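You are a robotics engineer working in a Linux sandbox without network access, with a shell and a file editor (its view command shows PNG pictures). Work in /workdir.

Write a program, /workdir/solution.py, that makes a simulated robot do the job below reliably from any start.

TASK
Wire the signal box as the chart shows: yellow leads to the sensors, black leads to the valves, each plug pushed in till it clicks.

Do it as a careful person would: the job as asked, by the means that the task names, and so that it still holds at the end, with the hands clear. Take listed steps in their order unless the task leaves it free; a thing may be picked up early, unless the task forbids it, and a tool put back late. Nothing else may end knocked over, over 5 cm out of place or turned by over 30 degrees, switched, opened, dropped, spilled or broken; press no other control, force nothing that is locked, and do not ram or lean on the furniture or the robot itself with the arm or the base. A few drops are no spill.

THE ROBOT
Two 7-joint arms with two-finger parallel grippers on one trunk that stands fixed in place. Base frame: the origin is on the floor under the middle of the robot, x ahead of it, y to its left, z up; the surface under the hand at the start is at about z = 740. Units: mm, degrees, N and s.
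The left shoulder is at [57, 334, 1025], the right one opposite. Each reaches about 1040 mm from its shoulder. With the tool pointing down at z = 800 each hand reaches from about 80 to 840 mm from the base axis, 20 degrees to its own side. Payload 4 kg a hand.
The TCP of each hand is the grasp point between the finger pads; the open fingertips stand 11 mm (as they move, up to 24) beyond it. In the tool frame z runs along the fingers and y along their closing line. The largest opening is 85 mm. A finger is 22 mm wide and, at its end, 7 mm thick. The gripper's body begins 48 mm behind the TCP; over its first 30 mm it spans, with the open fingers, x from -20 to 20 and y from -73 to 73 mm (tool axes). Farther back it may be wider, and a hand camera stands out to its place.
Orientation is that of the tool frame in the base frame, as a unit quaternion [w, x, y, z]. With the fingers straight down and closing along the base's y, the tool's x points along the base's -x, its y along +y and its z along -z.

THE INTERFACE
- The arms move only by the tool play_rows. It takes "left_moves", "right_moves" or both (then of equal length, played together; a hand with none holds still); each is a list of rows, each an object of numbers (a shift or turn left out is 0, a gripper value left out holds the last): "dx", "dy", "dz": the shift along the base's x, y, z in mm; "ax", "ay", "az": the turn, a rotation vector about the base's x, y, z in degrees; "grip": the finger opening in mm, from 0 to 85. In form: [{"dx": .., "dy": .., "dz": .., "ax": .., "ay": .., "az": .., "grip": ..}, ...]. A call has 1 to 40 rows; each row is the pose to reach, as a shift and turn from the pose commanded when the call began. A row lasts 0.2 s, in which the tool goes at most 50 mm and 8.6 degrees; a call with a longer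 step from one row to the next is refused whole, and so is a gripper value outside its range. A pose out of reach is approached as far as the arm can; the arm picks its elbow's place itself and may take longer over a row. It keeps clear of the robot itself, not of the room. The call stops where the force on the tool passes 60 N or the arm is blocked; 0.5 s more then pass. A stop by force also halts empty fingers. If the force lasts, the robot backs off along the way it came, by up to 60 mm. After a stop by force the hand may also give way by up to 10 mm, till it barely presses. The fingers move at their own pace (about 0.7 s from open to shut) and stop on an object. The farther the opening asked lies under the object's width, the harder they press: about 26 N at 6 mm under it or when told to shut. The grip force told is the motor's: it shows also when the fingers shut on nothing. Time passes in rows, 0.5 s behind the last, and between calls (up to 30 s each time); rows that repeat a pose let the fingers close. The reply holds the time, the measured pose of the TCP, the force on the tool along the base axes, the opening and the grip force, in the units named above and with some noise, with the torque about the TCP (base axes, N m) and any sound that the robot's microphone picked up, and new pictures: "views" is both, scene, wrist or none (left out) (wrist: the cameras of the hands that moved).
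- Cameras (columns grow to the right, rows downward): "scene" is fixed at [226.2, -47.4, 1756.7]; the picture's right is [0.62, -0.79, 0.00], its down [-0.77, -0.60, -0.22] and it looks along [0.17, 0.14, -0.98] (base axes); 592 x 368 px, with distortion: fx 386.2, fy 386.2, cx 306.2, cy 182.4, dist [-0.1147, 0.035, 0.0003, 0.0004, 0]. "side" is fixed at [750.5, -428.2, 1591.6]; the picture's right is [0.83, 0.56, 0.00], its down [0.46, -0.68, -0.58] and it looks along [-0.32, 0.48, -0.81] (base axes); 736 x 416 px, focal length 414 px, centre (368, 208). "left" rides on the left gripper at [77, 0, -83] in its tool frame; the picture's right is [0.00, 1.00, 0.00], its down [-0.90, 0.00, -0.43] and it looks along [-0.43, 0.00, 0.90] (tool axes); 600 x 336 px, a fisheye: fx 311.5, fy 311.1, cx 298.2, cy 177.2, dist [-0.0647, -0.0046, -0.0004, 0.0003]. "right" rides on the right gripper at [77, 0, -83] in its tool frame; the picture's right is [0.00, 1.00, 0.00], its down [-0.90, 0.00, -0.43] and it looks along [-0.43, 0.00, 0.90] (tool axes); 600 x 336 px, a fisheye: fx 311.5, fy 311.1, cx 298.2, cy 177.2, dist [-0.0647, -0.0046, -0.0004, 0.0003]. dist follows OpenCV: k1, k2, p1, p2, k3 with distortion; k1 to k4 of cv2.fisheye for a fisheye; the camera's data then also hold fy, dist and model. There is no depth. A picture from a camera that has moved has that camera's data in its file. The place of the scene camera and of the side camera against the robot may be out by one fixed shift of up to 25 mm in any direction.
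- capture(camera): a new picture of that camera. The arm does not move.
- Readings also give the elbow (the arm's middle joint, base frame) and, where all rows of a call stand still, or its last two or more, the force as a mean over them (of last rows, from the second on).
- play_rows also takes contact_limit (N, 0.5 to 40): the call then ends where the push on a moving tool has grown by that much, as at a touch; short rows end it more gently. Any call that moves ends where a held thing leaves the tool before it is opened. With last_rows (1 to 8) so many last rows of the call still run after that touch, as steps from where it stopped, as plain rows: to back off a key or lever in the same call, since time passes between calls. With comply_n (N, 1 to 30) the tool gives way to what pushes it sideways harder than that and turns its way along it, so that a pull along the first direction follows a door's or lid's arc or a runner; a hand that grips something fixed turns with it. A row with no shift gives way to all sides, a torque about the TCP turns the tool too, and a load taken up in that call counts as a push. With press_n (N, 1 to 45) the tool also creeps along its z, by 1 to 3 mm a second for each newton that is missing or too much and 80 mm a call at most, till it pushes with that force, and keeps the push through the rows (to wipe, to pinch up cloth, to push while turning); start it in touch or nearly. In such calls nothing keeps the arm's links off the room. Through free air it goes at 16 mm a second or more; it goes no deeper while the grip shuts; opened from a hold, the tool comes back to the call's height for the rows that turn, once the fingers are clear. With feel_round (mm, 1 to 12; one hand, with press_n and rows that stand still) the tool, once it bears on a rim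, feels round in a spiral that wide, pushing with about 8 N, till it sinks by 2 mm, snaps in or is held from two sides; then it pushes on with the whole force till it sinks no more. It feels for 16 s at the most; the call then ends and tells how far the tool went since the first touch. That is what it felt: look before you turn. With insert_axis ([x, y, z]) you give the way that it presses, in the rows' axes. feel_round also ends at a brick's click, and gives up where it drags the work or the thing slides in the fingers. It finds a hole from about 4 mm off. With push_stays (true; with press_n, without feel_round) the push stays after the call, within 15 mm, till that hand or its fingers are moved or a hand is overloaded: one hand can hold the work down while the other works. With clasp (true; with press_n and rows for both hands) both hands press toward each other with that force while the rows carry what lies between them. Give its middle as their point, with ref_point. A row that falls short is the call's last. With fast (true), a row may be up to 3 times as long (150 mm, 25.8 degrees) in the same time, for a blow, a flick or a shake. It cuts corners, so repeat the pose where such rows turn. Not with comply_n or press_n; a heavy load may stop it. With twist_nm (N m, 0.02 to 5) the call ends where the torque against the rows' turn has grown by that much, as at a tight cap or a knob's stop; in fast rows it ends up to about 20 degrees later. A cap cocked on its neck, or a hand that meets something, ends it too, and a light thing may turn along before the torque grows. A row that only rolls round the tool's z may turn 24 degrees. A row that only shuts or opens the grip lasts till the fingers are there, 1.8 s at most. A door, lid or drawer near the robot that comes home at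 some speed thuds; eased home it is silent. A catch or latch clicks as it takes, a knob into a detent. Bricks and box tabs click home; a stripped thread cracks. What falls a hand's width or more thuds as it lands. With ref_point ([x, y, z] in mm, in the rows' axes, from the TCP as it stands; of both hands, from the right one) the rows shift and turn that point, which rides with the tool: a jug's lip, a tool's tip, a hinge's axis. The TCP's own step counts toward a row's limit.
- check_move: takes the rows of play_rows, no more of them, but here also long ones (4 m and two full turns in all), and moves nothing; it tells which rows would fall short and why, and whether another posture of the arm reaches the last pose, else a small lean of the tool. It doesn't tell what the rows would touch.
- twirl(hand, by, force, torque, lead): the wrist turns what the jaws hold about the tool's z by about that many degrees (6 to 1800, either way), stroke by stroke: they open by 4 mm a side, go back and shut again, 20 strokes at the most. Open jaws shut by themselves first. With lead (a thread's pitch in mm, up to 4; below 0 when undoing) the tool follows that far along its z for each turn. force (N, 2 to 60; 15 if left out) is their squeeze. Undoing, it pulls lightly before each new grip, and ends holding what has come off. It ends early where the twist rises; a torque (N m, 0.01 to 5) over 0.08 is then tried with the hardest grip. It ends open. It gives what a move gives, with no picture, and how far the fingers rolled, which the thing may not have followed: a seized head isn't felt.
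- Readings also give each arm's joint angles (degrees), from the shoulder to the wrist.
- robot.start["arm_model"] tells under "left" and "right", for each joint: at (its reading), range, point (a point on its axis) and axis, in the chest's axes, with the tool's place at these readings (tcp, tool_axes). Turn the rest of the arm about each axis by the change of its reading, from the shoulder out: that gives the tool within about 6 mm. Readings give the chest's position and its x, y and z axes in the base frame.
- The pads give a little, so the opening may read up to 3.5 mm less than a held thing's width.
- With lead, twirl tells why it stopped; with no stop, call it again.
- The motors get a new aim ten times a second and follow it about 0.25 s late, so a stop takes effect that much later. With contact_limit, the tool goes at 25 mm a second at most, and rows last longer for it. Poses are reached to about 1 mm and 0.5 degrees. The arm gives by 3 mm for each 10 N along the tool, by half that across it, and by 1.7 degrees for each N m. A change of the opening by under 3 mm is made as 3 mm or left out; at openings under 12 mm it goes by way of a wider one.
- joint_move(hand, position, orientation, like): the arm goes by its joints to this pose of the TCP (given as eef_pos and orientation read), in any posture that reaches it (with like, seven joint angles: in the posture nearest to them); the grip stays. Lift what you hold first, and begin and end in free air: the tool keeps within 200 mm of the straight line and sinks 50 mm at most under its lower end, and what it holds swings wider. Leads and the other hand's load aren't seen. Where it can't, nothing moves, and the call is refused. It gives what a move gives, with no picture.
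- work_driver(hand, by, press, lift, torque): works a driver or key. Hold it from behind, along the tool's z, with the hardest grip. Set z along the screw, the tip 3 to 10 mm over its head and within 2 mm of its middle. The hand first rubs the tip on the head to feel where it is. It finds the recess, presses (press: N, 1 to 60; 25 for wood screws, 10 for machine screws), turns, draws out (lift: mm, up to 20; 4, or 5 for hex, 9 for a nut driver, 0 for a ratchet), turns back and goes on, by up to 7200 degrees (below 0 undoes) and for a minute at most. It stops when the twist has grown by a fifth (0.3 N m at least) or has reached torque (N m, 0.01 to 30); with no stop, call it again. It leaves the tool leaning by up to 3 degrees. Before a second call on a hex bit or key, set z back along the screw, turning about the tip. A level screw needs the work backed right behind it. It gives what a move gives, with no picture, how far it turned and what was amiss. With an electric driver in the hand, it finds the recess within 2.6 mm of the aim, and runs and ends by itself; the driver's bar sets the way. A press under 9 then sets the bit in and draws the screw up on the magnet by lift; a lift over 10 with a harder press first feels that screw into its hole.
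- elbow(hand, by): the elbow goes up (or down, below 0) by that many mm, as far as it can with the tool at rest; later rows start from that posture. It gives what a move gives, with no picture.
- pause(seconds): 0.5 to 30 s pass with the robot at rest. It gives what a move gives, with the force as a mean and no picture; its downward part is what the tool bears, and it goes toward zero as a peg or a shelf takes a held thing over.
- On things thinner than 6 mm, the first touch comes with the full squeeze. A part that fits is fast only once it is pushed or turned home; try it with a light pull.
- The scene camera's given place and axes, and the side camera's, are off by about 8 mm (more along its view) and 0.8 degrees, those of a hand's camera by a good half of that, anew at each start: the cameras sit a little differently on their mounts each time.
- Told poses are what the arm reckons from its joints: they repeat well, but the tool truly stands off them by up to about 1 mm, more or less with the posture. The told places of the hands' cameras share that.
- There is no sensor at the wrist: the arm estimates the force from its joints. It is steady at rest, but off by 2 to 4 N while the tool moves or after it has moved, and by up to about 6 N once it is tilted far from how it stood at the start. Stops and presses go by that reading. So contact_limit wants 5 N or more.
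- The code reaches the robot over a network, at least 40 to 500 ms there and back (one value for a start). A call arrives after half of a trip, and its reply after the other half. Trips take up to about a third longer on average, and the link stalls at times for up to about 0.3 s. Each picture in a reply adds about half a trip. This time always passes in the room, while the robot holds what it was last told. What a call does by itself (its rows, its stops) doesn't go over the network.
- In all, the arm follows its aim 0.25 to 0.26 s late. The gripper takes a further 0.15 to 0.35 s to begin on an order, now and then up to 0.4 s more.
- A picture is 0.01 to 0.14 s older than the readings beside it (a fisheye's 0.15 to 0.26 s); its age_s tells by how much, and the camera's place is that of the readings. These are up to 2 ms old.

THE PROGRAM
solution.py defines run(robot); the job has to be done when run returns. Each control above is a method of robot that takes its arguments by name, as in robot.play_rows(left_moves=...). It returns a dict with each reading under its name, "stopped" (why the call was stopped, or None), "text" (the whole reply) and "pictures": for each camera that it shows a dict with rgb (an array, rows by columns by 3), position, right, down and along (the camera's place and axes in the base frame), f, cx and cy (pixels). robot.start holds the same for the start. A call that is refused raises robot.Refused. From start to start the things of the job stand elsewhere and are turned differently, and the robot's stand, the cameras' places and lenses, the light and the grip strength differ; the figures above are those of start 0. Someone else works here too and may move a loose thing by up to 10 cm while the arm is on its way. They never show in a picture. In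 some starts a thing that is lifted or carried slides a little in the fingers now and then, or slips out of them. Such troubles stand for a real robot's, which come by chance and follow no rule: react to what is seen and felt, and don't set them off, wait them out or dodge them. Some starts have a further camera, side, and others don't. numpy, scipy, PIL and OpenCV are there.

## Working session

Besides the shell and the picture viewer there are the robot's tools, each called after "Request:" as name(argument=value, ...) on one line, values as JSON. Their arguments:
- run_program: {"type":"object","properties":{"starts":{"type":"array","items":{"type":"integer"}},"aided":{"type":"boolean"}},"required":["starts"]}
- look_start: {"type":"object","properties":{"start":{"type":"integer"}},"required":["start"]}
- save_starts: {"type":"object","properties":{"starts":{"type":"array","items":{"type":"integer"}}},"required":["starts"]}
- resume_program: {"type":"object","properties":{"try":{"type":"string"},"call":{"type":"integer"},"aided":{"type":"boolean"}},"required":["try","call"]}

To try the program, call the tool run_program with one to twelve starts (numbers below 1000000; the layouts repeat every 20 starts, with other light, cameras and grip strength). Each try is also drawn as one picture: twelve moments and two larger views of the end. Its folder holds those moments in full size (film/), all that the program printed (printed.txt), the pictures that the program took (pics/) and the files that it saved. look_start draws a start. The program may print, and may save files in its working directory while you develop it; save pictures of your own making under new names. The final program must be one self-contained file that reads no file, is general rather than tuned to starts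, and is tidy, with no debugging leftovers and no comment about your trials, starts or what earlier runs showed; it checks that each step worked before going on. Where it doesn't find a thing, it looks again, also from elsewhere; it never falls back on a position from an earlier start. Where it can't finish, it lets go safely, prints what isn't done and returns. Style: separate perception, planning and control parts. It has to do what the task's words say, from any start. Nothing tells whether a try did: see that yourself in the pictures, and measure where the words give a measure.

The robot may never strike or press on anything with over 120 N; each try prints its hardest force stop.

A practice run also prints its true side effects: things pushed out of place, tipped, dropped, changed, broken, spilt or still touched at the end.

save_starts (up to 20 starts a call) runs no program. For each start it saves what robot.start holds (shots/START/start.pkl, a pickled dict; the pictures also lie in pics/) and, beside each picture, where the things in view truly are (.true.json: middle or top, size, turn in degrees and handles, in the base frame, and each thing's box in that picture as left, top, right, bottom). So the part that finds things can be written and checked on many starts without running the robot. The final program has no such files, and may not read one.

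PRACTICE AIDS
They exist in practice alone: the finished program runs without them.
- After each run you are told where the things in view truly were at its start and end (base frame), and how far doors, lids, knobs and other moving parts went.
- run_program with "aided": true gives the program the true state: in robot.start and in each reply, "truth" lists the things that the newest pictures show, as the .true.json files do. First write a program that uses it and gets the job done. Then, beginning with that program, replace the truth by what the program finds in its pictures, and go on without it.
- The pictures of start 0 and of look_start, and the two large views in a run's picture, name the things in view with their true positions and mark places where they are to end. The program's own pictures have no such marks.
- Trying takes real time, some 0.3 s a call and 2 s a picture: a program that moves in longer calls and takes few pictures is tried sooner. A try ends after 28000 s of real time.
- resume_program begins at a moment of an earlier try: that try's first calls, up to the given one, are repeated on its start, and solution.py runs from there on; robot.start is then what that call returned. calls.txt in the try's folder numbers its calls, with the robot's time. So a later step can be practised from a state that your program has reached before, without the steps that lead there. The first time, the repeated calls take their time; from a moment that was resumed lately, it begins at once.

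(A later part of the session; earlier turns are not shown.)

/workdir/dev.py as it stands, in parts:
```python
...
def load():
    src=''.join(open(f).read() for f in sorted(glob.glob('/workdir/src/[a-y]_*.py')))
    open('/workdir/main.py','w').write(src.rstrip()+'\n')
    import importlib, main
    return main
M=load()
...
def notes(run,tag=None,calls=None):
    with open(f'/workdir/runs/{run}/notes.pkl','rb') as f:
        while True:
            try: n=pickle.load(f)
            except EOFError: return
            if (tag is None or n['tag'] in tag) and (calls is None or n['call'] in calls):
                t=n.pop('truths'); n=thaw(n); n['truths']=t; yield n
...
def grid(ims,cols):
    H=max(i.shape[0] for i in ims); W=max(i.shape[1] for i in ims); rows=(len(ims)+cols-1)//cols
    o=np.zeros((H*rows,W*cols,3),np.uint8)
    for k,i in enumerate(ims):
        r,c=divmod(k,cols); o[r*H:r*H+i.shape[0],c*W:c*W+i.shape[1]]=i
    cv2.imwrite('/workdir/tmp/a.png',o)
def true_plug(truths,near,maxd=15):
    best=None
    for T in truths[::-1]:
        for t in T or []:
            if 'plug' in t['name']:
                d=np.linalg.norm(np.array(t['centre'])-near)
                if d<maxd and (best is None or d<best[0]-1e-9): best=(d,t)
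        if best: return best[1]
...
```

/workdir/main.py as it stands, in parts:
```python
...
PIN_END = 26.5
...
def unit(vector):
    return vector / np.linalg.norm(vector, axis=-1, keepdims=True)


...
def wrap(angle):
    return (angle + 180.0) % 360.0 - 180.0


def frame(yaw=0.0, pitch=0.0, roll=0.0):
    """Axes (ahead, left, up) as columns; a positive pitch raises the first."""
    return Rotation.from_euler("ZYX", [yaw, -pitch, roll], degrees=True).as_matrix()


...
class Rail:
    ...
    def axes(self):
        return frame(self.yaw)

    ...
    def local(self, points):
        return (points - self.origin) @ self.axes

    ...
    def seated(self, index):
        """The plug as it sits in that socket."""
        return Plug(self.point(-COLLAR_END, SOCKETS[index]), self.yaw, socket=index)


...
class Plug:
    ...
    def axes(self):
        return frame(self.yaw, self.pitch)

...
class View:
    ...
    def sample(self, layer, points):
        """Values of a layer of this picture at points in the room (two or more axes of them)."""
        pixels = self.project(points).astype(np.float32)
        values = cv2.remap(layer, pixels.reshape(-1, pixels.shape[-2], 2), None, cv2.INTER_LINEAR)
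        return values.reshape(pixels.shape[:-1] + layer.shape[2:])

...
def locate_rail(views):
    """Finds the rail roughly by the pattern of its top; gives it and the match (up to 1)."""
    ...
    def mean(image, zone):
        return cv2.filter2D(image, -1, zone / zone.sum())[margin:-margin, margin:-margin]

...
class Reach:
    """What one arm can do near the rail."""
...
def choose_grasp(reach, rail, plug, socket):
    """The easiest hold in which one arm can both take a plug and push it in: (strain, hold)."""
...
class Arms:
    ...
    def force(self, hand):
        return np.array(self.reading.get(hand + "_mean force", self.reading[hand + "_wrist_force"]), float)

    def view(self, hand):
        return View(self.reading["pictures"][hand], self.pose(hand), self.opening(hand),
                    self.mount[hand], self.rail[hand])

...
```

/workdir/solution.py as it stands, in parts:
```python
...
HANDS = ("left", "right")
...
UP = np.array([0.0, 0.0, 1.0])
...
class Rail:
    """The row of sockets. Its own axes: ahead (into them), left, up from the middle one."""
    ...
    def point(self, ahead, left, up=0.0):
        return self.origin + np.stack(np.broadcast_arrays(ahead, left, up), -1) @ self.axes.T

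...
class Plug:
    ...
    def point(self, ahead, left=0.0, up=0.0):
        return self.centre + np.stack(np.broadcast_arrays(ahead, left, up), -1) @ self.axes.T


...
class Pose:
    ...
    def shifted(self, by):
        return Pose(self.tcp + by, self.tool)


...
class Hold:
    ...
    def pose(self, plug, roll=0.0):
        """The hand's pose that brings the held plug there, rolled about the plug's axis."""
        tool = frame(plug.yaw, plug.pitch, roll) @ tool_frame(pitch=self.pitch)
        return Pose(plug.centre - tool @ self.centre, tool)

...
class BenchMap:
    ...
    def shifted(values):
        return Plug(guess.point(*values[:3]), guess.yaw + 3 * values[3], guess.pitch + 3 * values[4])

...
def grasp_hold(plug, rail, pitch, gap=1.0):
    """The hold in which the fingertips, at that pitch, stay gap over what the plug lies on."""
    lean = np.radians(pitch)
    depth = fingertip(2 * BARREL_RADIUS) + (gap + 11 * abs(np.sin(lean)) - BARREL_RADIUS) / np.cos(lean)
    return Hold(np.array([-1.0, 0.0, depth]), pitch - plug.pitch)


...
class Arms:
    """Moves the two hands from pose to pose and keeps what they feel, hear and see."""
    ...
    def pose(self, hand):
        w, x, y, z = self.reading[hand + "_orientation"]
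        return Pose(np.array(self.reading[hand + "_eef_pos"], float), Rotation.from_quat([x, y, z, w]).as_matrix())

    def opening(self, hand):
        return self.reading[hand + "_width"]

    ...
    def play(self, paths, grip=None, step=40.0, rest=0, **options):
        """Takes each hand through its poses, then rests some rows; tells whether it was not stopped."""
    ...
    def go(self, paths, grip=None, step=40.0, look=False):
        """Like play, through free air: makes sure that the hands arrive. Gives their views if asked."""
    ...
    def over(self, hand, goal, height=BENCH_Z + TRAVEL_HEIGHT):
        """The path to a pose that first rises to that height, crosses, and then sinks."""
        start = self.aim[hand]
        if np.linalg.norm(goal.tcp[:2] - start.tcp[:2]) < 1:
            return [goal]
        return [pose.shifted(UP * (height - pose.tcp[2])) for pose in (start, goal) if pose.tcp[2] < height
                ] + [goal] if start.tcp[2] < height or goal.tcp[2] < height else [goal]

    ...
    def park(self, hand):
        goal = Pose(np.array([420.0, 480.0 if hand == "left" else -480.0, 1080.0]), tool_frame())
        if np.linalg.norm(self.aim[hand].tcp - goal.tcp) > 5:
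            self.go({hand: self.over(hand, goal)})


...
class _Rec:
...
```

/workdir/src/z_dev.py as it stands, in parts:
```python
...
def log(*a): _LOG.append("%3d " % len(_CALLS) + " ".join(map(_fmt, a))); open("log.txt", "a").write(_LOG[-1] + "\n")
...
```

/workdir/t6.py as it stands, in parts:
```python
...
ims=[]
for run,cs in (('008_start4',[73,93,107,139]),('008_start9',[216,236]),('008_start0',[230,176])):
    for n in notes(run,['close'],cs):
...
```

View /workdir/tmp/a.png

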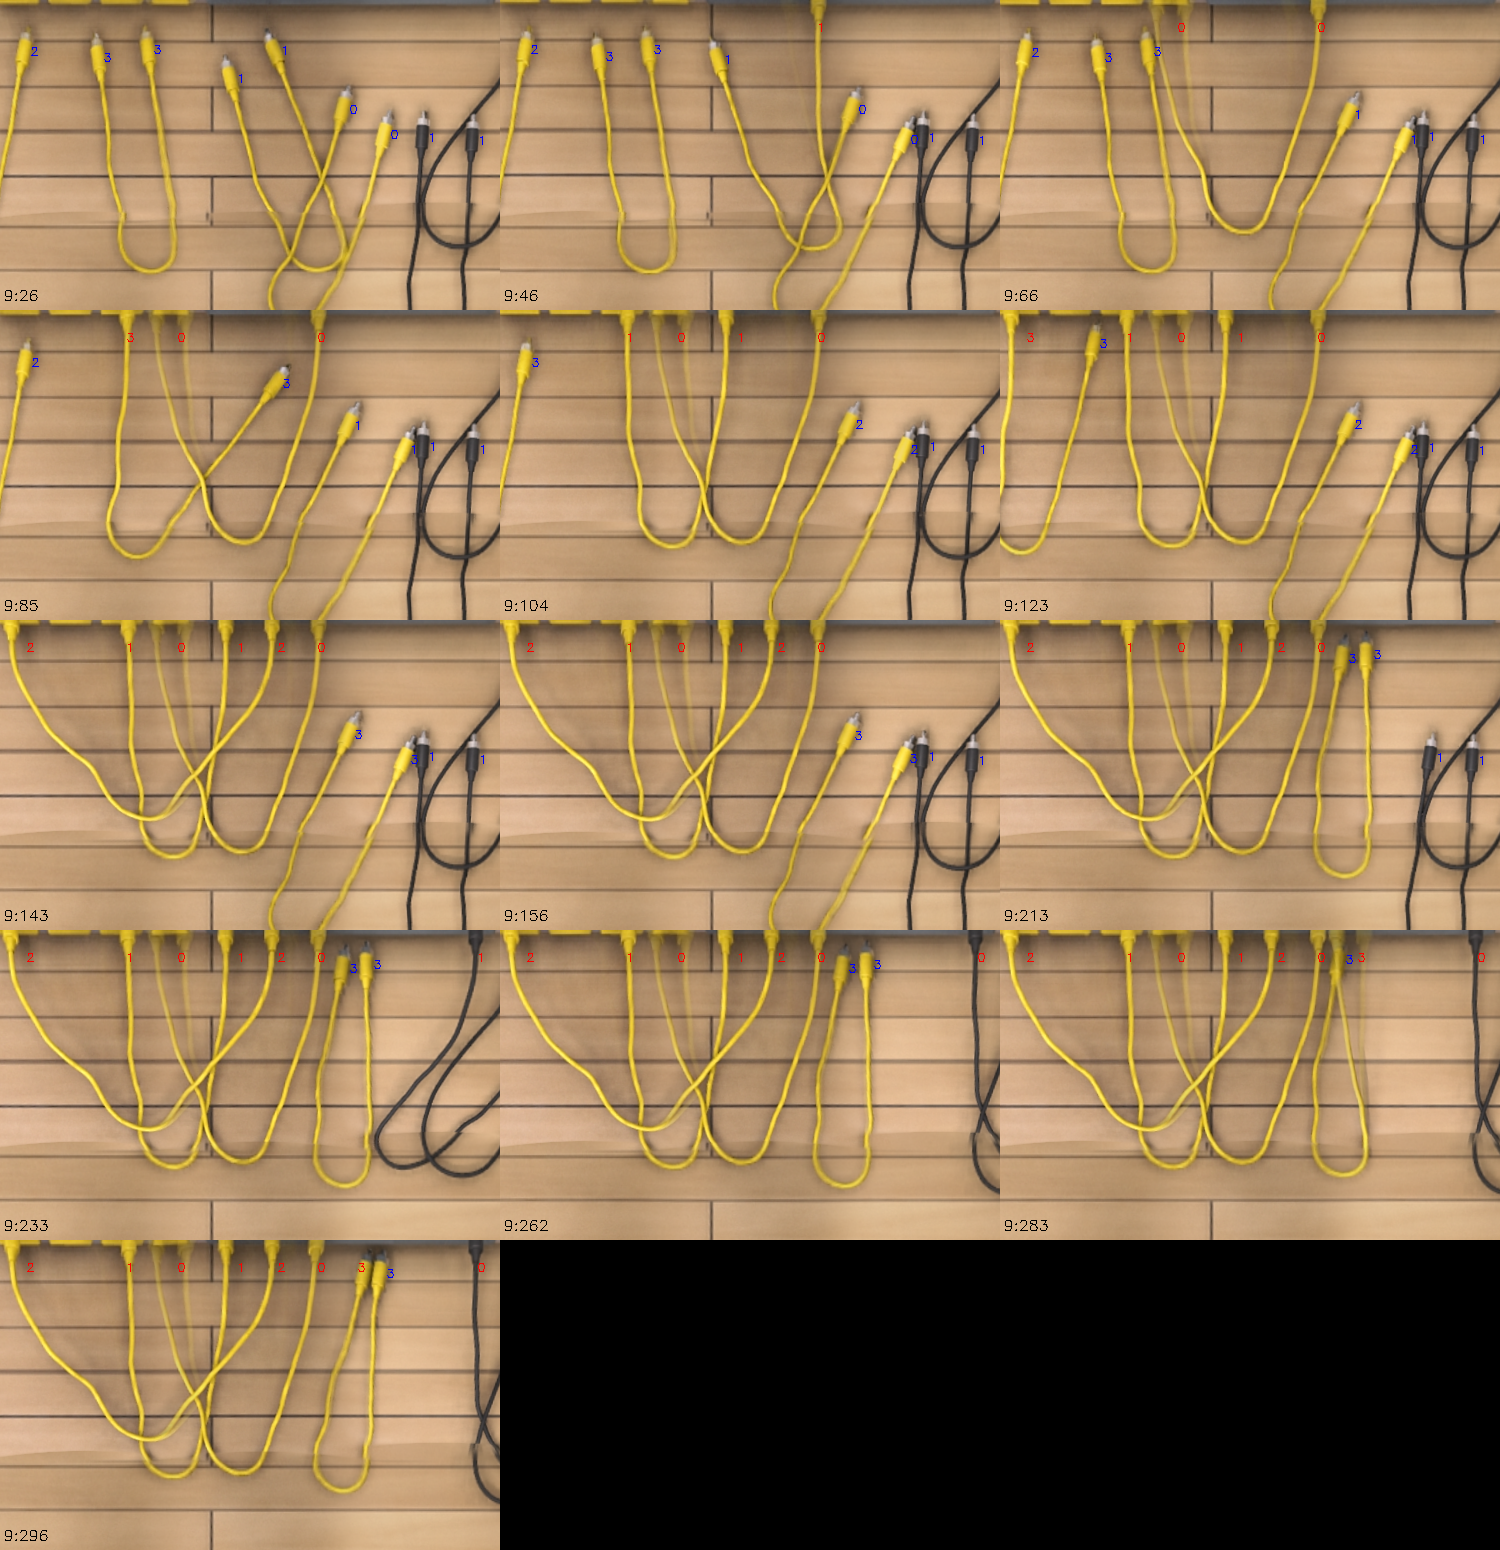

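```bash
cd /workdir; mkdir -p exp; cat > exp/e1.py <<'EOF'

def run(robot):
    robot=_Rec(robot); arms=Arms(robot)
    rail=Rail(np.array([581,-10,782.]),0.); arms.rail={h:rail for h in HANDS}
    def plugs():
        return [t for t in arms.reading.get("truth") or [] if "plug" in t["name"]]
    def show(tag,box):
        print(tag,"t%.1f"%arms.reading["time"],[(*map(int,t["centre"]),int(t["yaw"]+90)) for t in plugs() if box[0]<t["centre"][1]<box[1]],flush=True)
    arms.park("right")
    h="left"
    def grab(x,y,yaw):
        p=Plug(np.array([x,y,746.5]),yaw); p=Plug(p.point(-2.5),yaw); g=grasp_hold(p,rail,0).pose(p)
        arms.go({h:arms.over(h,g.shifted(40*UP))},20); arms.play({h:[g]},step=6); arms.play({h:[g]},0,rest=6); print("w",arms.opening(h)); return g
    def step(g,d,box,rest=4,st=5):
        arms.play({h:[g.shifted(np.array(d,float))]},step=st,rest=rest,views="both"); show(d,box)
    g=grab(463,281,-11); box=(255,600)
    for z in (0,4,10,18,27,36,50,70,90,90,50,36,15,1): step(g,(0,0,z),box)
    for x in (20,40,60,0): step(g,(x,0,2),box)
    arms.play({h:[arms.aim[h]]},24,rest=4); step(g,(0,0,120),box,st=20)
    g=grab(455,126,21); box=(-100,200)
    for d in ((20,0,2),(40,0,2),(70,0,2),(70,0,18),(70,0,36),(105,0,36),(105,0,36),(105,0,36)): step(g,d,box)
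    step(g,(70,0,36),box);step(g,(0,0,2),box)
    arms.play({h:[arms.aim[h]]},24,rest=4); step(g,(0,0,120),box,st=20)
EOF
cat > mk.sh <<'EOF'
#!/bin/sh
# mk.sh exp/file.py : build an experiment
cd /workdir; sh build.sh; cat "$1" >> solution.py
EOF
sh mk.sh exp/e1.py; cat build.sh
```

```text
cd /workdir && cat src/[a-y]_*.py src/z_dev.py > solution.py && python -c "import solution"
```

Request:
run_program(starts=[0], aided=true)

```text
start 0: the program ran to its end; ended at 94 s after 39 calls; force stops 0; side effects: none; picture: runs/009_start0/film.png
truly, at the start (base frame, mm): yellow lead middle [346.0, 329.0, 743.0]; yellow plug middle [472.0, 330.0, 746.0], turned -101.0 degrees; yellow plug middle [463.0, 281.0, 746.0], turned -101.0 degrees; yellow lead middle [424.0, 228.0, 743.0]; yellow plug middle [549.0, 242.0, 746.0], turned -95.0 degrees; yellow plug middle [545.0, 193.0, 746.0], turned -95.0 degrees; yellow lead middle [349.0, 58.0, 743.0]; yellow plug middle [455.0, 126.0, 746.0], turned -69.0 degrees; yellow plug middle [473.0, 79.0, 746.0], turned -69.0 degrees; yellow lead middle [418.0, -35.0, 743.0]; yellow plug middle [541.0, -4.0, 746.0], turned -87.0 degrees; yellow plug middle [543.0, -54.0, 746.0], turned -87.0 degrees; black lead middle [383.0, -128.0, 743.0]; black plug middle [507.0, -102.0, 746.0], turned -90.0 degrees; black plug middle [507.0, -152.0, 746.0], turned -90.0 degrees; black lead middle [361.0, -195.0, 744.0]
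truly, at the end (base frame, mm): yellow lead middle [362.0, 337.0, 743.0]; yellow plug middle [496.0, 325.0, 747.0], turned -102.0 degrees; yellow plug middle [464.0, 280.0, 746.0], turned -101.0 degrees; yellow lead middle [424.0, 228.0, 743.0]; yellow plug middle [549.0, 242.0, 746.0], turned -95.0 degrees; yellow plug middle [545.0, 193.0, 746.0], turned -95.0 degrees; yellow lead middle [387.0, 30.0, 743.0]; yellow plug middle [461.0, 132.0, 747.0], turned -61.0 degrees; yellow plug middle [536.0, 17.0, 747.0], turned -88.0 degrees; yellow lead middle [418.0, -44.0, 743.0]; yellow plug middle [539.0, -4.0, 747.0], turned -84.0 degrees; yellow plug middle [544.0, -54.0, 747.0], turned -86.0 degrees; black lead middle [383.0, -128.0, 743.0]; black plug middle [507.0, -102.0, 746.0], turned -90.0 degrees; black plug middle [507.0, -152.0, 746.0], turned -90.0 degrees; black lead middle [361.0, -195.0, 744.0]
w 12.8
(0, 0, 0) t10.5 [(472, 330, 746, -11), (463, 280, 746, -11)]
(0, 0, 4) t12.2 [(472, 330, 746, -11), (463, 281, 750, -11)]
(0, 0, 10) t14.1 [(472, 330, 746, -11), (463, 281, 756, -11)]
(0, 0, 18) t16.0 [(472, 330, 746, -11), (463, 281, 765, -11)]
(0, 0, 27) t17.9 [(473, 330, 746, -11), (463, 281, 774, -11)]
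(0, 0, 36) t19.8 [(473, 330, 747, -11), (463, 281, 783, -11)]
(0, 0, 50) t21.9 [(474, 331, 747, -13), (463, 280, 796, -11)]
(0, 0, 70) t24.4 [(480, 328, 747, -9), (463, 281, 817, -11)]
(0, 0, 90) t26.9 [(485, 323, 747, -10), (463, 281, 837, -11)]
(0, 0, 90) t28.6 [(485, 323, 747, -10), (463, 281, 837, -11)]
(0, 0, 50) t31.9 [(485, 321, 747, -10), (463, 281, 797, -11)]
(0, 0, 36) t34.0 [(482, 321, 747, -8), (463, 280, 783, -11)]
(0, 0, 15) t36.5 [(482, 321, 747, -8), (463, 281, 761, -11)]
(0, 0, 1) t38.6 [(482, 321, 747, -8), (463, 281, 748, -11)]
(20, 0, 2) t41.1 [(482, 321, 747, -9), (483, 281, 749, -11)]
(40, 0, 2) t43.6 [(490, 322, 747, -15), (503, 281, 749, -11)]
(60, 0, 2) t45.9 [(507, 325, 747, -13), (523, 281, 749, -11)]
(0, 0, 2) t49.8 [(496, 325, 747, -12), (463, 281, 748, -11)]
(0, 0, 120) t54.7 [(496, 325, 747, -12), (464, 280, 746, -11)]
w 12.8
(20, 0, 2) t65.1 [(545, 193, 746, -5), (475, 125, 748, 21), (475, 79, 747, 23), (541, -4, 746, 3), (543, -54, 746, 3)]
(40, 0, 2) t67.6 [(545, 193, 746, -5), (495, 125, 749, 21), (490, 78, 747, 22), (541, -4, 746, 3), (543, -54, 746, 3)]
(70, 0, 2) t70.5 [(545, 193, 746, -5), (525, 126, 749, 21), (517, 73, 747, 17), (541, -4, 746, 3), (543, -54, 746, 3)]
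(70, 0, 18) t72.8 [(545, 193, 746, -5), (525, 126, 765, 21), (519, 73, 747, 16), (541, -4, 746, 3), (543, -54, 746, 3)]
(70, 0, 36) t75.1 [(545, 193, 746, -5), (525, 126, 783, 21), (524, 75, 747, 14), (541, -4, 746, 3), (543, -54, 746, 3)]
(105, 0, 36) t78.2 [(545, 193, 746, -5), (559, 126, 783, 21), (558, 51, 747, 5), (541, -4, 746, 3), (543, -54, 746, 3)]
(105, 0, 36) t79.9 [(545, 193, 746, -5), (559, 126, 783, 21), (560, 23, 747, -7), (541, -4, 746, 3), (543, -54, 746, 3)]
(105, 0, 36) t81.6 [(545, 193, 746, -5), (559, 126, 783, 21), (560, 10, 746, -10), (541, -4, 746, 3), (543, -54, 746, 3)]
(70, 0, 36) t84.7 [(545, 193, 746, -5), (525, 126, 783, 21), (558, 10, 746, -8), (541, -4, 746, 3), (543, -54, 746, 3)]
(0, 0, 2) t89.4 [(545, 193, 746, -5), (455, 126, 749, 21), (536, 17, 747, 2), (539, -4, 747, 6), (544, -54, 747, 4)]
(0, 0, 120) t94.2 [(545, 193, 746, -5), (461, 132, 747, 29), (536, 17, 747, 2), (539, -4, 747, 6), (544, -54, 747, 4)]
```

```bash
cd /workdir; cat > exp/e2.py <<'EOF'

def run(robot):
    robot=_Rec(robot); arms=Arms(robot)
    rail,_=locate_rail([arms.view(h) for h in HANDS]); arms.rail={h:rail for h in HANDS}
    reach=Reach(robot.start,"left"); h="left"
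    def plugs(T=None):
        out=[]
        for t in T or arms.reading.get("truth") or []:
            if "yellow plug" in t["name"]:
                p=Plug(np.array(t["centre"],float),wrap(t["yaw"]+90)); out.append(Plug(p.point(-2.5),p.yaw))
        return out
    def f(p): return "(%d %d %d y%d)"%(*(rail.local(p.centre)+[0,0,36]),p.yaw)
    P=plugs(robot.start["truth"]); print([f(p) for p in P])
    arms.park("right")
    def near(p,skip=None):
        c=[q for q in plugs() if q.centre[2]<760 and all(np.linalg.norm(q.centre-o.centre)>3 for o in P if o is not p and o is not skip)]
        return min(c,key=lambda q:np.linalg.norm(q.centre-p.centre)) if c else None
    rng=np.random.default_rng(int(abs(P[0].centre[0])))
    for k in range(0,len(P)-1,2):
      for trial in range(2):
        pair=sorted((k,k+1),key=lambda i:-P[i].centre[1])
        first,second=pair if (trial+k//2)%2 else pair[::-1]
        side=np.sign(P[first].centre[1]-P[second].centre[1])
        p=P[first]; p.centre[2]=746.5
        away=rng.choice([30,70,120,180,240]); left=np.clip(rail.local(p.centre)[1]+side*away,-40,380)
        strain,hold=choose_grasp(reach,rail,p,4)
        if strain>30: continue
        g=hold.pose(p)
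        arms.go({h:arms.over(h,g.shifted(40*UP))},20)
        if not arms.play({h:[g]},step=5,contact_limit=10): arms.play({h:[g.shifted(50*UP)]}); print("blocked"); continue
        arms.play({h:[g]},0,rest=6)
        if not 12<arms.opening(h)<14: arms.play({h:[g]},24,rest=4); arms.play({h:[g.shifted(50*UP)]}); print("bad"); continue
        goal=Plug(rail.point(-31,left,0),rail.yaw); mid=Plug(rail.point(min(rail.local(p.centre)[0],-45),left,0),rail.yaw)
        path=[g.shifted(25*UP),hold.pose(mid),hold.pose(goal)]
        arms.play({h:path},step=8,rest=3,views="both"); a=near(P[second],p)
        arms.play({h:path[-1:]},rest=20,views="both"); b=near(P[second],p)
        arms.play({h:path[-2::-1]+[g.shifted(UP)]},step=10,rest=1); arms.play({h:[arms.aim[h]]},24,rest=4)
        arms.play({h:[g.shifted(130*UP)]},step=25,rest=5,views="both")
        n=near(p,P[second]); old=P[second]; P[first]=n or p; c=near(old); P[second]=c or old
        print(f(p),"to",int(left),"partner",f(old),"->",*[q and f(q) for q in (a,b)],"back",*[q and f(q) for q in (n,c)],flush=True)
EOF
sh mk.sh exp/e2.py
```

```text
(no output)
```

Request:
run_program(starts=[0,1,2], aided=true)

```text
start 0: the program ran to its end; ended at 191 s after 60 calls; force stops 0; side effects: none; picture: runs/010_start0/film.png
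truly, at the start (base frame, mm): yellow lead middle [346.0, 329.0, 743.0]; yellow plug middle [472.0, 330.0, 746.0], turned -101.0 degrees; yellow plug middle [463.0, 281.0, 746.0], turned -101.0 degrees; yellow lead middle [424.0, 228.0, 743.0]; yellow plug middle [549.0, 242.0, 746.0], turned -95.0 degrees; yellow plug middle [545.0, 193.0, 746.0], turned -95.0 degrees; yellow lead middle [349.0, 58.0, 743.0]; yellow plug middle [455.0, 126.0, 746.0], turned -69.0 degrees; yellow plug middle [473.0, 79.0, 746.0], turned -69.0 degrees; yellow lead middle [418.0, -35.0, 743.0]; yellow plug middle [541.0, -4.0, 746.0], turned -87.0 degrees; yellow plug middle [543.0, -54.0, 746.0], turned -87.0 degrees; black lead middle [383.0, -128.0, 743.0]; black plug middle [507.0, -102.0, 746.0], turned -90.0 degrees; black plug middle [507.0, -152.0, 746.0], turned -90.0 degrees; black lead middle [361.0, -195.0, 744.0]
truly, at the end (base frame, mm): yellow lead middle [363.0, 321.0, 743.0]; yellow plug middle [482.0, 369.0, 747.0], turned -86.0 degrees; yellow plug middle [488.0, 262.0, 747.0], turned -106.0 degrees; yellow lead middle [424.0, 195.0, 743.0]; yellow plug middle [544.0, 229.0, 746.0], turned -82.0 degrees; yellow plug middle [549.0, 197.0, 747.0], turned -82.0 degrees; yellow lead middle [358.0, 96.0, 743.0]; yellow plug middle [476.0, 167.0, 747.0], turned -66.0 degrees; yellow plug middle [480.0, 77.0, 747.0], turned -80.0 degrees; yellow lead middle [421.0, -18.0, 743.0]; yellow plug middle [548.0, -6.0, 747.0], turned -95.0 degrees; yellow plug middle [542.0, -50.0, 747.0], turned -97.0 degrees; black lead middle [383.0, -128.0, 743.0]; black plug middle [507.0, -102.0, 746.0], turned -90.0 degrees; black plug middle [507.0, -152.0, 746.0], turned -90.0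 degrees; black lead middle [361.0, -195.0, 744.0]
['(-108 340 0 y-11)', '(-117 291 0 y-11)', '(-31 252 0 y-5)', '(-35 203 0 y-5)', '(-125 135 0 y21)', '(-107 88 0 y21)', '(-39 5 0 y3)', '(-37 -44 0 y3)']
(-117 291 0 y-11) to 261 partner (-108 340 0 y-11) -> (-81 364 1 y26) (-81 364 1 y26) back (-117 290 0 y-10) (-100 378 1 y8)
(-100 378 0 y8) to 380 partner (-117 290 0 y-10) -> (-91 272 1 y-33) (-91 272 1 y-33) back (-99 378 0 y5) (-91 272 1 y-33)
(-31 252 0 y-5) to 322 partner (-35 203 0 y-5) -> (-34 202 1 y-7) (-34 202 1 y-7) back (-30 252 1 y-8) (-33 208 1 y-15)
(-33 208 0 y-15) to -31 partner (-30 252 1 y-8) -> (-22 243 1 y42) (-22 243 1 y42) back (-31 206 0 y7) (-36 238 0 y8)
(-107 88 0 y21) to 58 partner (-125 135 0 y21) -> (-96 169 1 y37) (-98 179 1 y43) back (-106 87 1 y17) (-104 175 1 y24)
blocked
(-39 5 0 y3) to 125 partner (-37 -44 0 y3) -> (-33 -42 1 y-21) (-33 -42 1 y-21) back (-38 5 1 y-6) (-39 -39 1 y-14)
(-39 -39 0 y-14) to -40 partner (-38 5 1 y-6) -> (-33 5 1 y-9) (-33 5 1 y-9) back (-38 -39 1 y-7) (-32 4 1 y-5)

start 1: the program ran to its end; ended at 159 s after 47 calls; force stops 0; side effects: none; picture: runs/010_start1/film.png
truly, at the start (base frame, mm): yellow lead middle [467.0, 366.0, 743.0]; yellow plug middle [594.0, 360.0, 746.0], turned -104.0 degrees; yellow plug middle [582.0, 312.0, 746.0], turned -104.0 degrees; yellow lead middle [574.0, 345.0, 744.0]; yellow plug middle [697.0, 321.0, 746.0], turned -115.0 degrees; yellow plug middle [676.0, 275.0, 746.0], turned -115.0 degrees; yellow lead middle [523.0, 208.0, 743.0]; yellow plug middle [642.0, 164.0, 746.0], turned -122.0 degrees; yellow plug middle [615.0, 121.0, 746.0], turned -122.0 degrees; yellow lead middle [491.0, 45.0, 743.0]; yellow plug middle [618.0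, 49.0, 746.0], turned -99.0 degrees; yellow plug middle [609.0, 0.0, 746.0], turned -99.0 degrees; black lead middle [489.0, -71.0, 743.0]; black plug middle [613.0, -47.0, 746.0], turned -91.0 degrees; black plug middle [613.0, -97.0, 746.0], turned -91.0 degrees; black lead middle [564.0, -43.0, 744.0]
truly, at the end (base frame, mm): yellow lead middle [473.0, 343.0, 743.0]; yellow plug middle [600.0, 320.0, 747.0], turned -106.0 degrees; yellow plug middle [586.0, 306.0, 747.0], turned -96.0 degrees; yellow lead middle [587.0, 325.0, 744.0]; yellow plug middle [715.0, 331.0, 747.0], turned -100.0 degrees; yellow plug middle [697.0, 265.0, 746.0], turned -115.0 degrees; yellow lead middle [510.0, 137.0, 743.0]; yellow plug middle [632.0, 155.0, 747.0], turned -101.0 degrees; yellow plug middle [630.0, 70.0, 746.0], turned -110.0 degrees; yellow lead middle [515.0, 56.0, 743.0]; yellow plug middle [653.0, 51.0, 746.0], turned -97.0 degrees; yellow plug middle [613.0, -2.0, 746.0], turned -98.0 degrees; black lead middle [489.0, -71.0, 743.0]; black plug middle [613.0, -47.0, 746.0], turned -91.0 degrees; black plug middle [613.0, -97.0, 746.0], turned -91.0 degrees; black lead middle [564.0, -44.0, 744.0]
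['(-152 315 0 y-14)', '(-162 267 0 y-14)', '(-47 280 0 y-25)', '(-67 233 0 y-25)', '(-98 122 0 y-32)', '(-124 78 0 y-32)', '(-119 5 0 y-9)', '(-127 -43 0 y-9)']
(-162 267 0 y-14) to 237 partner (-152 315 0 y-14) -> (-101 294 1 y-7) (-86 286 1 y-1) back (-158 261 1 y-7) (-144 275 0 y-16)
blocked
blocked
bad
(-124 78 0 y-32) to -40 partner (-98 122 0 y-32) -> (-83 119 1 y29) (-83 119 1 y29) back (-121 77 1 y-13) (-110 111 1 y-11)
(-110 111 0 y-11) to 141 partner (-121 77 1 y-13) -> (-85 50 1 y-32) (-100 18 0 y-43) back (-110 111 0 y-11) (-109 24 1 y-23)
blocked
(-127 -43 0 y-9) to -40 partner (-119 5 0 y-9) -> (-108 27 0 y-20) (-108 27 0 y-20) back (-123 -45 0 y-8) (-108 27 0 y-20)

start 2: the program ran to its end; ended at 204 s after 61 calls; force stops 0; side effects: none; picture: runs/010_start2/film.png
truly, at the start (base frame, mm): yellow lead middle [455.0, 306.0, 743.0]; yellow plug middle [581.0, 298.0, 746.0], turned -105.0 degrees; yellow plug middle [568.0, 250.0, 746.0], turned -105.0 degrees; yellow lead middle [454.0, 133.0, 743.0]; yellow plug middle [571.0, 178.0, 746.0], turned -80.0 degrees; yellow plug middle [580.0, 129.0, 746.0], turned -80.0 degrees; yellow lead middle [515.0, -9.0, 743.0]; yellow plug middle [604.0, 80.0, 746.0], turned -56.0 degrees; yellow plug middle [632.0, 39.0, 746.0], turned -56.0 degrees; yellow lead middle [452.0, -132.0, 743.0]; yellow plug middle [536.0, -53.0, 746.0], turned -66.0 degrees; yellow plug middle [582.0, -90.0, 746.0], turned -67.0 degrees; black lead middle [440.0, -176.0, 745.0]; black plug middle [565.0, -154.0, 746.0], turned -85.0 degrees; black plug middle [562.0, -195.0, 746.0], turned -90.0 degrees; black lead middle [521.0, -244.0, 743.0]
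truly, at the end (base frame, mm): yellow lead middle [449.0, 254.0, 743.0]; yellow plug middle [570.0, 266.0, 747.0], turned -95.0 degrees; yellow plug middle [576.0, 237.0, 746.0], turned -90.0 degrees; yellow lead middle [452.0, 133.0, 743.0]; yellow plug middle [573.0, 189.0, 747.0], turned -72.0 degrees; yellow plug middle [573.0, 128.0, 746.0], turned -78.0 degrees; yellow lead middle [494.0, 27.0, 743.0]; yellow plug middle [605.0, 81.0, 747.0], turned -73.0 degrees; yellow plug middle [619.0, 49.0, 747.0], turned -73.0 degrees; yellow lead middle [451.0, -63.0, 743.0]; yellow plug middle [579.0, 2.0, 747.0], turned -70.0 degrees; yellow plug middle [566.0, -101.0, 747.0], turned -83.0 degrees; black lead middle [442.0, -179.0, 743.0]; black plug middle [567.0, -160.0, 747.0], turned -95.0 degrees; black plug middle [564.0, -206.0, 747.0], turned -90.0 degrees; black lead middle [521.0, -244.0, 743.0]
['(-99 366 0 y-15)', '(-112 318 0 y-15)', '(-109 245 0 y10)', '(-100 196 0 y10)', '(-76 146 0 y34)', '(-48 105 0 y34)', '(-144 13 0 y24)', '(-98 -22 0 y23)']
(-112 318 0 y-15) to 78 partner (-99 366 0 y-15) -> (-102 353 1 y60) (-102 353 1 y60) back (-110 309 1 y12) (-114 334 0 y6)
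(-114 334 0 y6) to 380 partner (-110 309 1 y12) -> (-72 298 1 y-18) (-72 298 1 y-18) back (-110 334 1 y-5) (-104 305 0 y0)
blocked
(-100 196 0 y10) to 126 partner (-109 245 0 y10) -> (-100 258 1 y36) (-100 258 1 y36) back (-107 195 0 y12) (-107 256 1 y18)
(-48 105 0 y34) to -40 partner (-76 146 0 y34) -> (-77 146 1 y35) (-77 146 1 y35) back (-48 105 0 y34) (-75 146 1 y37)
(-75 146 0 y37) to 216 partner (-48 105 0 y34) -> (-30 112 1 y-9) (-30 112 1 y-9) back (-75 148 0 y18) (-61 116 1 y17)
(-144 13 0 y24) to 43 partner (-98 -22 0 y23) -> (-59 -45 1 y-16) (-59 -45 1 y-16) back (-140 16 0 y13) (-115 -33 1 y10)
(-115 -33 0 y10) to -40 partner (-140 16 0 y13) -> (-97 69 1 y38) (-93 73 1 y40) back (-114 -33 1 y7) (-101 69 1 y20)
```

```bash
cd /workdir; ls runs/010_start1; grep -n "contact_limit" runs/010_start1/calls.txt | cut -c1-400 | head -20; cat runs/010_start*/log.txt; python - <<'EOF'
from dev import *
st=pickle.load(open('shots/0/start.pkl','rb'))
print(M.Reach(st,'left').length, M.Reach(st,'left').shoulder)
m=st['arm_model']['left']; print(m['range']); print(np.round(m['point'])); print(m['tcp'],m['at'])
EOF
```

```text
calls.txt
film
film.png
log.txt
pics
printed.txt
solution.py
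 43 stopped stopped in row 9 (left hand): the force on the tool changed by as much as was asked; the commanded pose now lies on the row's line, as far along as the tool got
 11 stopped stopped in row 9 (left hand): the force on the tool changed by as much as was asked; the commanded pose now lies on the row's line, as far along as the tool got
 14 stopped stopped in row 9 (left hand): the force on the tool changed by as much as was asked; the commanded pose now lies on the row's line, as far along as the tool got
 38 stopped stopped in row 9 (left hand): the force on the tool changed by as much as was asked; the commanded pose now lies on the row's line, as far along as the tool got
 20 stopped stopped in row 9 (left hand): the force on the tool changed by as much as was asked; the commanded pose now lies on the row's line, as far along as the tool got
735.3145168295317 [  56.9  334.4 1024.8]
[[-175.0, 175.0], [-126.0, 126.0], [-175.0, 175.0], [2.0, 145.0], [-175.0, 175.0], [-117.0, 117.0], [-175.0, 175.0]]
[[  60.  330. -128.]
 [  57.  334.    0.]
 [ 118.  387.  194.]
 [ 180.  431.  391.]
 [ 329.  285.  398.]
 [ 407.  213.  401.]
 [ 407.  213.  234.]]
[407.1, 213.2, 91.8] [-36.11, 22.65, -80.19, 84.33, 22.35, 91.43, 137.34]
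```

```bash
cd /workdir; cat > exp/e3.py <<'EOF'

def run(robot):
    robot=_Rec(robot); arms=Arms(robot)
    rail=Rail(np.array([580.5,-9.6,782.4]),0.); arms.rail={h:rail for h in HANDS}
    arms.park("right"); h="left"
    def tp():
        return [(*map(int,t["centre"]),t["tilt"]) for t in arms.reading.get("truth") or [] if "plug" in t["name"] and t["centre"][2]>760]
    p=Plug(np.array([549,242,746.9]),-5); p=Plug(p.point(-2.5),-5); hold=grasp_hold(p,rail,0); g=hold.pose(p)
    arms.go({h:arms.over(h,g.shifted(40*UP))},20); arms.play({h:[g]},step=6); arms.play({h:[g]},0,rest=6)
    A=rail.axes[:,0]; first=True
    for up,pitch,left in ((0,0,0),(3,0,0),(-3,0,0),(-4.5,0,0),(0,5,0),(0,-5,0),(0,0,3),(-2,-8,0),(5,0,0)):
        s=rail.seated(1); q=Plug(s.centre,0,pitch); q=Plug(q.centre+(s.point(PIN_END-4)-q.point(PIN_END-4))+[0,left,up],0,pitch)
        home=hold.pose(q); before=home.shifted(-14*A)
        arms.go({h:[g.shifted(36*UP)]*first+[before]},step=10); first=False
        arms.play({h:[before]},rest=2); idle=arms.force(h); arms.heard=""; out=[]
        for over in (-4,0,3,6,9):
            arms.play({h:[home.shifted(over*A)]},step=2.5,rest=2); F=arms.force(h)-idle
            out.append("%d: s%.1f F%s"%(over,(home.tcp-arms.pose(h).tcp)@A,np.round(F).astype(int).tolist()))
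            if arms.heard or F[0]<-15: break
        print((up,pitch,left),"plain",out[0],out[-1],arms.heard)
        if not arms.heard:
            arms.play({h:[home.shifted(-11*A)]},step=3,rest=1); t=arms.reading["time"]
            arms.play({h:[arms.aim[h]]},rest=2,press_n=16,feel_round=5,insert_axis=[1,0,0],views="wrist")
            print("  feel t%.1f"%(arms.reading["time"]-t),np.round(arms.pose(h).tcp-home.tcp,1),np.round(arms.force(h)-idle),arms.heard,tp(),(arms.reading["stopped"] or "")[:150],flush=True)
            log(arms.reading["text"])
            arms.aim[h]=arms.pose(h)
        arms.play({h:[arms.aim[h].shifted(-22*A)]},step=3,rest=1)
        arms.play({h:[hold.pose(s).shifted(-20*A)]},step=3,rest=2,views="wrist"); print("  out",arms.opening(h),tp(),flush=True)
EOF
sh mk.sh exp/e3.py
```

```text
(no output)
```

Request:
run_program(starts=[0], aided=true)

```text
start 0: the program ran to its end; ended at 186 s after 85 calls; force stops 0; side effects: wr plug1a is still touched; picture: runs/011_start0/film.png
truly, at the start (base frame, mm): yellow lead middle [346.0, 329.0, 743.0]; yellow plug middle [472.0, 330.0, 746.0], turned -101.0 degrees; yellow plug middle [463.0, 281.0, 746.0], turned -101.0 degrees; yellow lead middle [424.0, 228.0, 743.0]; yellow plug middle [549.0, 242.0, 746.0], turned -95.0 degrees; yellow plug middle [545.0, 193.0, 746.0], turned -95.0 degrees; yellow lead middle [349.0, 58.0, 743.0]; yellow plug middle [455.0, 126.0, 746.0], turned -69.0 degrees; yellow plug middle [473.0, 79.0, 746.0], turned -69.0 degrees; yellow lead middle [418.0, -35.0, 743.0]; yellow plug middle [541.0, -4.0, 746.0], turned -87.0 degrees; yellow plug middle [543.0, -54.0, 746.0], turned -87.0 degrees; black lead middle [383.0, -128.0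, 743.0]; black plug middle [507.0, -102.0, 746.0], turned -90.0 degrees; black plug middle [507.0, -152.0, 746.0], turned -90.0 degrees; black lead middle [361.0, -195.0, 744.0]
truly, at the end (base frame, mm): yellow lead middle [346.0, 329.0, 743.0]; yellow plug middle [472.0, 330.0, 746.0], turned -101.0 degrees; yellow plug middle [463.0, 281.0, 746.0], turned -101.0 degrees; yellow lead middle [421.0, 213.0, 752.0]; yellow plug middle [545.0, 270.0, 783.0], turned -91.0 degrees; yellow plug middle [523.0, 103.0, 747.0], turned -127.0 degrees; yellow lead middle [349.0, 58.0, 743.0]; yellow plug middle [455.0, 126.0, 747.0], turned -69.0 degrees; yellow plug middle [473.0, 79.0, 746.0], turned -69.0 degrees; yellow lead middle [418.0, -35.0, 743.0]; yellow plug middle [541.0, -4.0, 746.0], turned -87.0 degrees; yellow plug middle [543.0, -54.0, 746.0], turned -87.0 degrees; black lead middle [383.0, -128.0, 743.0]; black plug middle [507.0, -102.0, 746.0], turned -90.0 degrees; black plug middle [507.0, -152.0, 746.0], turned -90.0 degrees; black lead middle [361.0, -195.0, 744.0]
(0, 0, 0) plain -4: s6.6 F[-6, 0, 2] 6: s-1.0 F[-11, 1, 3] snap
  out 12.8 [(546, 270, 782, 90)]
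(3, 0, 0) plain -4: s6.5 F[-4, 0, -1] 6: s2.6 F[-17, 0, 2] 
  feel t8.5 [-2.7 -0.2 -1.2] [-8. -2.  3.]  [(562, 270, 784, 84)] stopped in row 3 (left hand): it sank and bears again, or is held from two sides; the commanded pose is now the measured one
  out 12.8 [(546, 270, 782, 87)]
(-3, 0, 0) plain -4: s8.2 F[-8, 1, -1] 0: s8.1 F[-16, 2, 4] 
  feel t5.6 [-1.8 -0.2  4.5] [-8.  0.  1.]  [(563, 270, 784, 86)] stopped in row 3 (left hand): it sank and bears again, or is held from two sides; the commanded pose is now the measured one
  out 12.8 [(545, 270, 783, 88)]
(-4.5, 0, 0) plain -4: s7.9 F[-4, -1, -1] 3: s7.2 F[-17, -1, 3] 
  feel t8.2 [-1.3 -1.   5.7] [-7.  0.  1.]  [(563, 270, 784, 86)] stopped in row 3 (left hand): it sank and bears again, or is held from two sides; the commanded pose is now the measured one
  out 12.8 [(546, 270, 783, 90)]
(0, 5, 0) plain -4: s6.1 F[-2, -1, 0] 6: s2.6 F[-17, -1, 7] 
  feel t4.8 [2.9 0.1 1.9] [-6.  1.  2.] snap [(567, 270, 782, 90)] stopped in row 3 (left hand): it sank and bears again, or is held from two sides; the commanded pose is now the measured one
  out 12.8 [(546, 270, 782, 89)]
(0, -5, 0) plain -4: s5.8 F[-8, 0, 3] 3: s3.7 F[-16, 1, 4] 
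  feel t15.6 [-1.8  0.9  1.9] [-10.  -1.   0.]  [(562, 271, 786, 79)] stopped in row 3 (left hand): it sank and bears again, or is held from two sides; the commanded pose is now the measured one
  out 12.8 [(546, 271, 782, 91)]
(0, 0, 3) plain -4: s6.0 F[-5, -4, 0] 6: s-1.6 F[-12, -4, 4] snap
  out 12.8 [(546, 270, 782, 91)]
(-2, -8, 0) plain -4: s5.9 F[-5, 1, 3] 6: s3.1 F[-16, 3, 8] 
  feel t9.5 [-2.5  0.2  2.4] [-7. -0.  0.]  [(561, 270, 786, 80)] stopped in row 3 (left hand): it sank and bears again, or is held from two sides; the commanded pose is now the measured one
  out 12.8 [(545, 270, 782, 92)]
(5, 0, 0) plain -4: s7.5 F[-7, 1, 4] 3: s7.2 F[-18, 2, 9] 
  feel t8.4 [-1.1  0.1 -4.3] [-8.  0.  3.]  [(563, 270, 783, 87)] stopped in row 3 (left hand): it sank and bears again, or is held from two sides; the commanded pose is now the measured one
  out 12.8 [(545, 270, 783, 91)]
```

```bash
cd /workdir; cat > t7.py <<'EOF'
from dev import *
acc={'yellow':[],'black':[]}
for r in ('008_start0','008_start4','008_start9'):
    for n in notes(r,['close']):
        p=n['seen']; t=true_plug(n['truths'],p.centre)
        if t is None or p.score<0.6 or abs(p.pitch)>2.5: continue
        e=(p.point(2.5)-t['centre'])@M.frame(p.yaw)
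        if np.abs(e[:2]).max()>2.5: continue
        q=M.Plug(p.centre,p.yaw,0); q.centre[2]=746.6
        for v in n['views']:
            al=q.axes[:,0]; s=M.unit(q.centre-v.position); ac=M.unit(np.cross(al,s))
            A,L=np.meshgrid(np.arange(35,-35,-.1),np.arange(12,-12,-.1),indexing='ij')
            acc[n['colour']].append((v.sample(v.balanced,q.centre+A[...,None]*al+L[...,None]*ac),e[0],s@al))
ims=[]
for c in acc:
    print(c,len(acc[c]),np.mean([a[1] for a in acc[c]]),np.mean([a[2] for a in acc[c]]))
    for im in (np.mean([a[0] for a in acc[c]],0),acc[c][0][0],acc[c][5][0]):
        im=np.clip(255*(im*[.75,.62,.46])**.7,0,255)[...,::-1].astype(np.uint8).copy()
        for s in range(-30,31,5): y=int((35-s)*10); cv2.line(im,(0,y),(14,y),(0,0,255)); cv2.putText(im,str(s),(16,y+4),0,.35,(0,0,255))
        for l in (-6.5,-3,3,6.5): x=int((12-l)*10); cv2.line(im,(x,0),(x,15),(0,0,255))
        ims.append(im)
grid(ims,6)
EOF
python t7.py
```

```text
yellow 46 -1.0602347192699377 0.4322985701948506
black 4 -0.184178080468052 0.44102965638600694Traceback (most recent call last):
  File "/workdir/t7.py", line 17, in <module>
    for im in (np.mean([a[0] for a in acc[c]],0),acc[c][0][0],acc[c][5][0]):
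                                                              ~~~~~~^^^
IndexError: list index out of range
```

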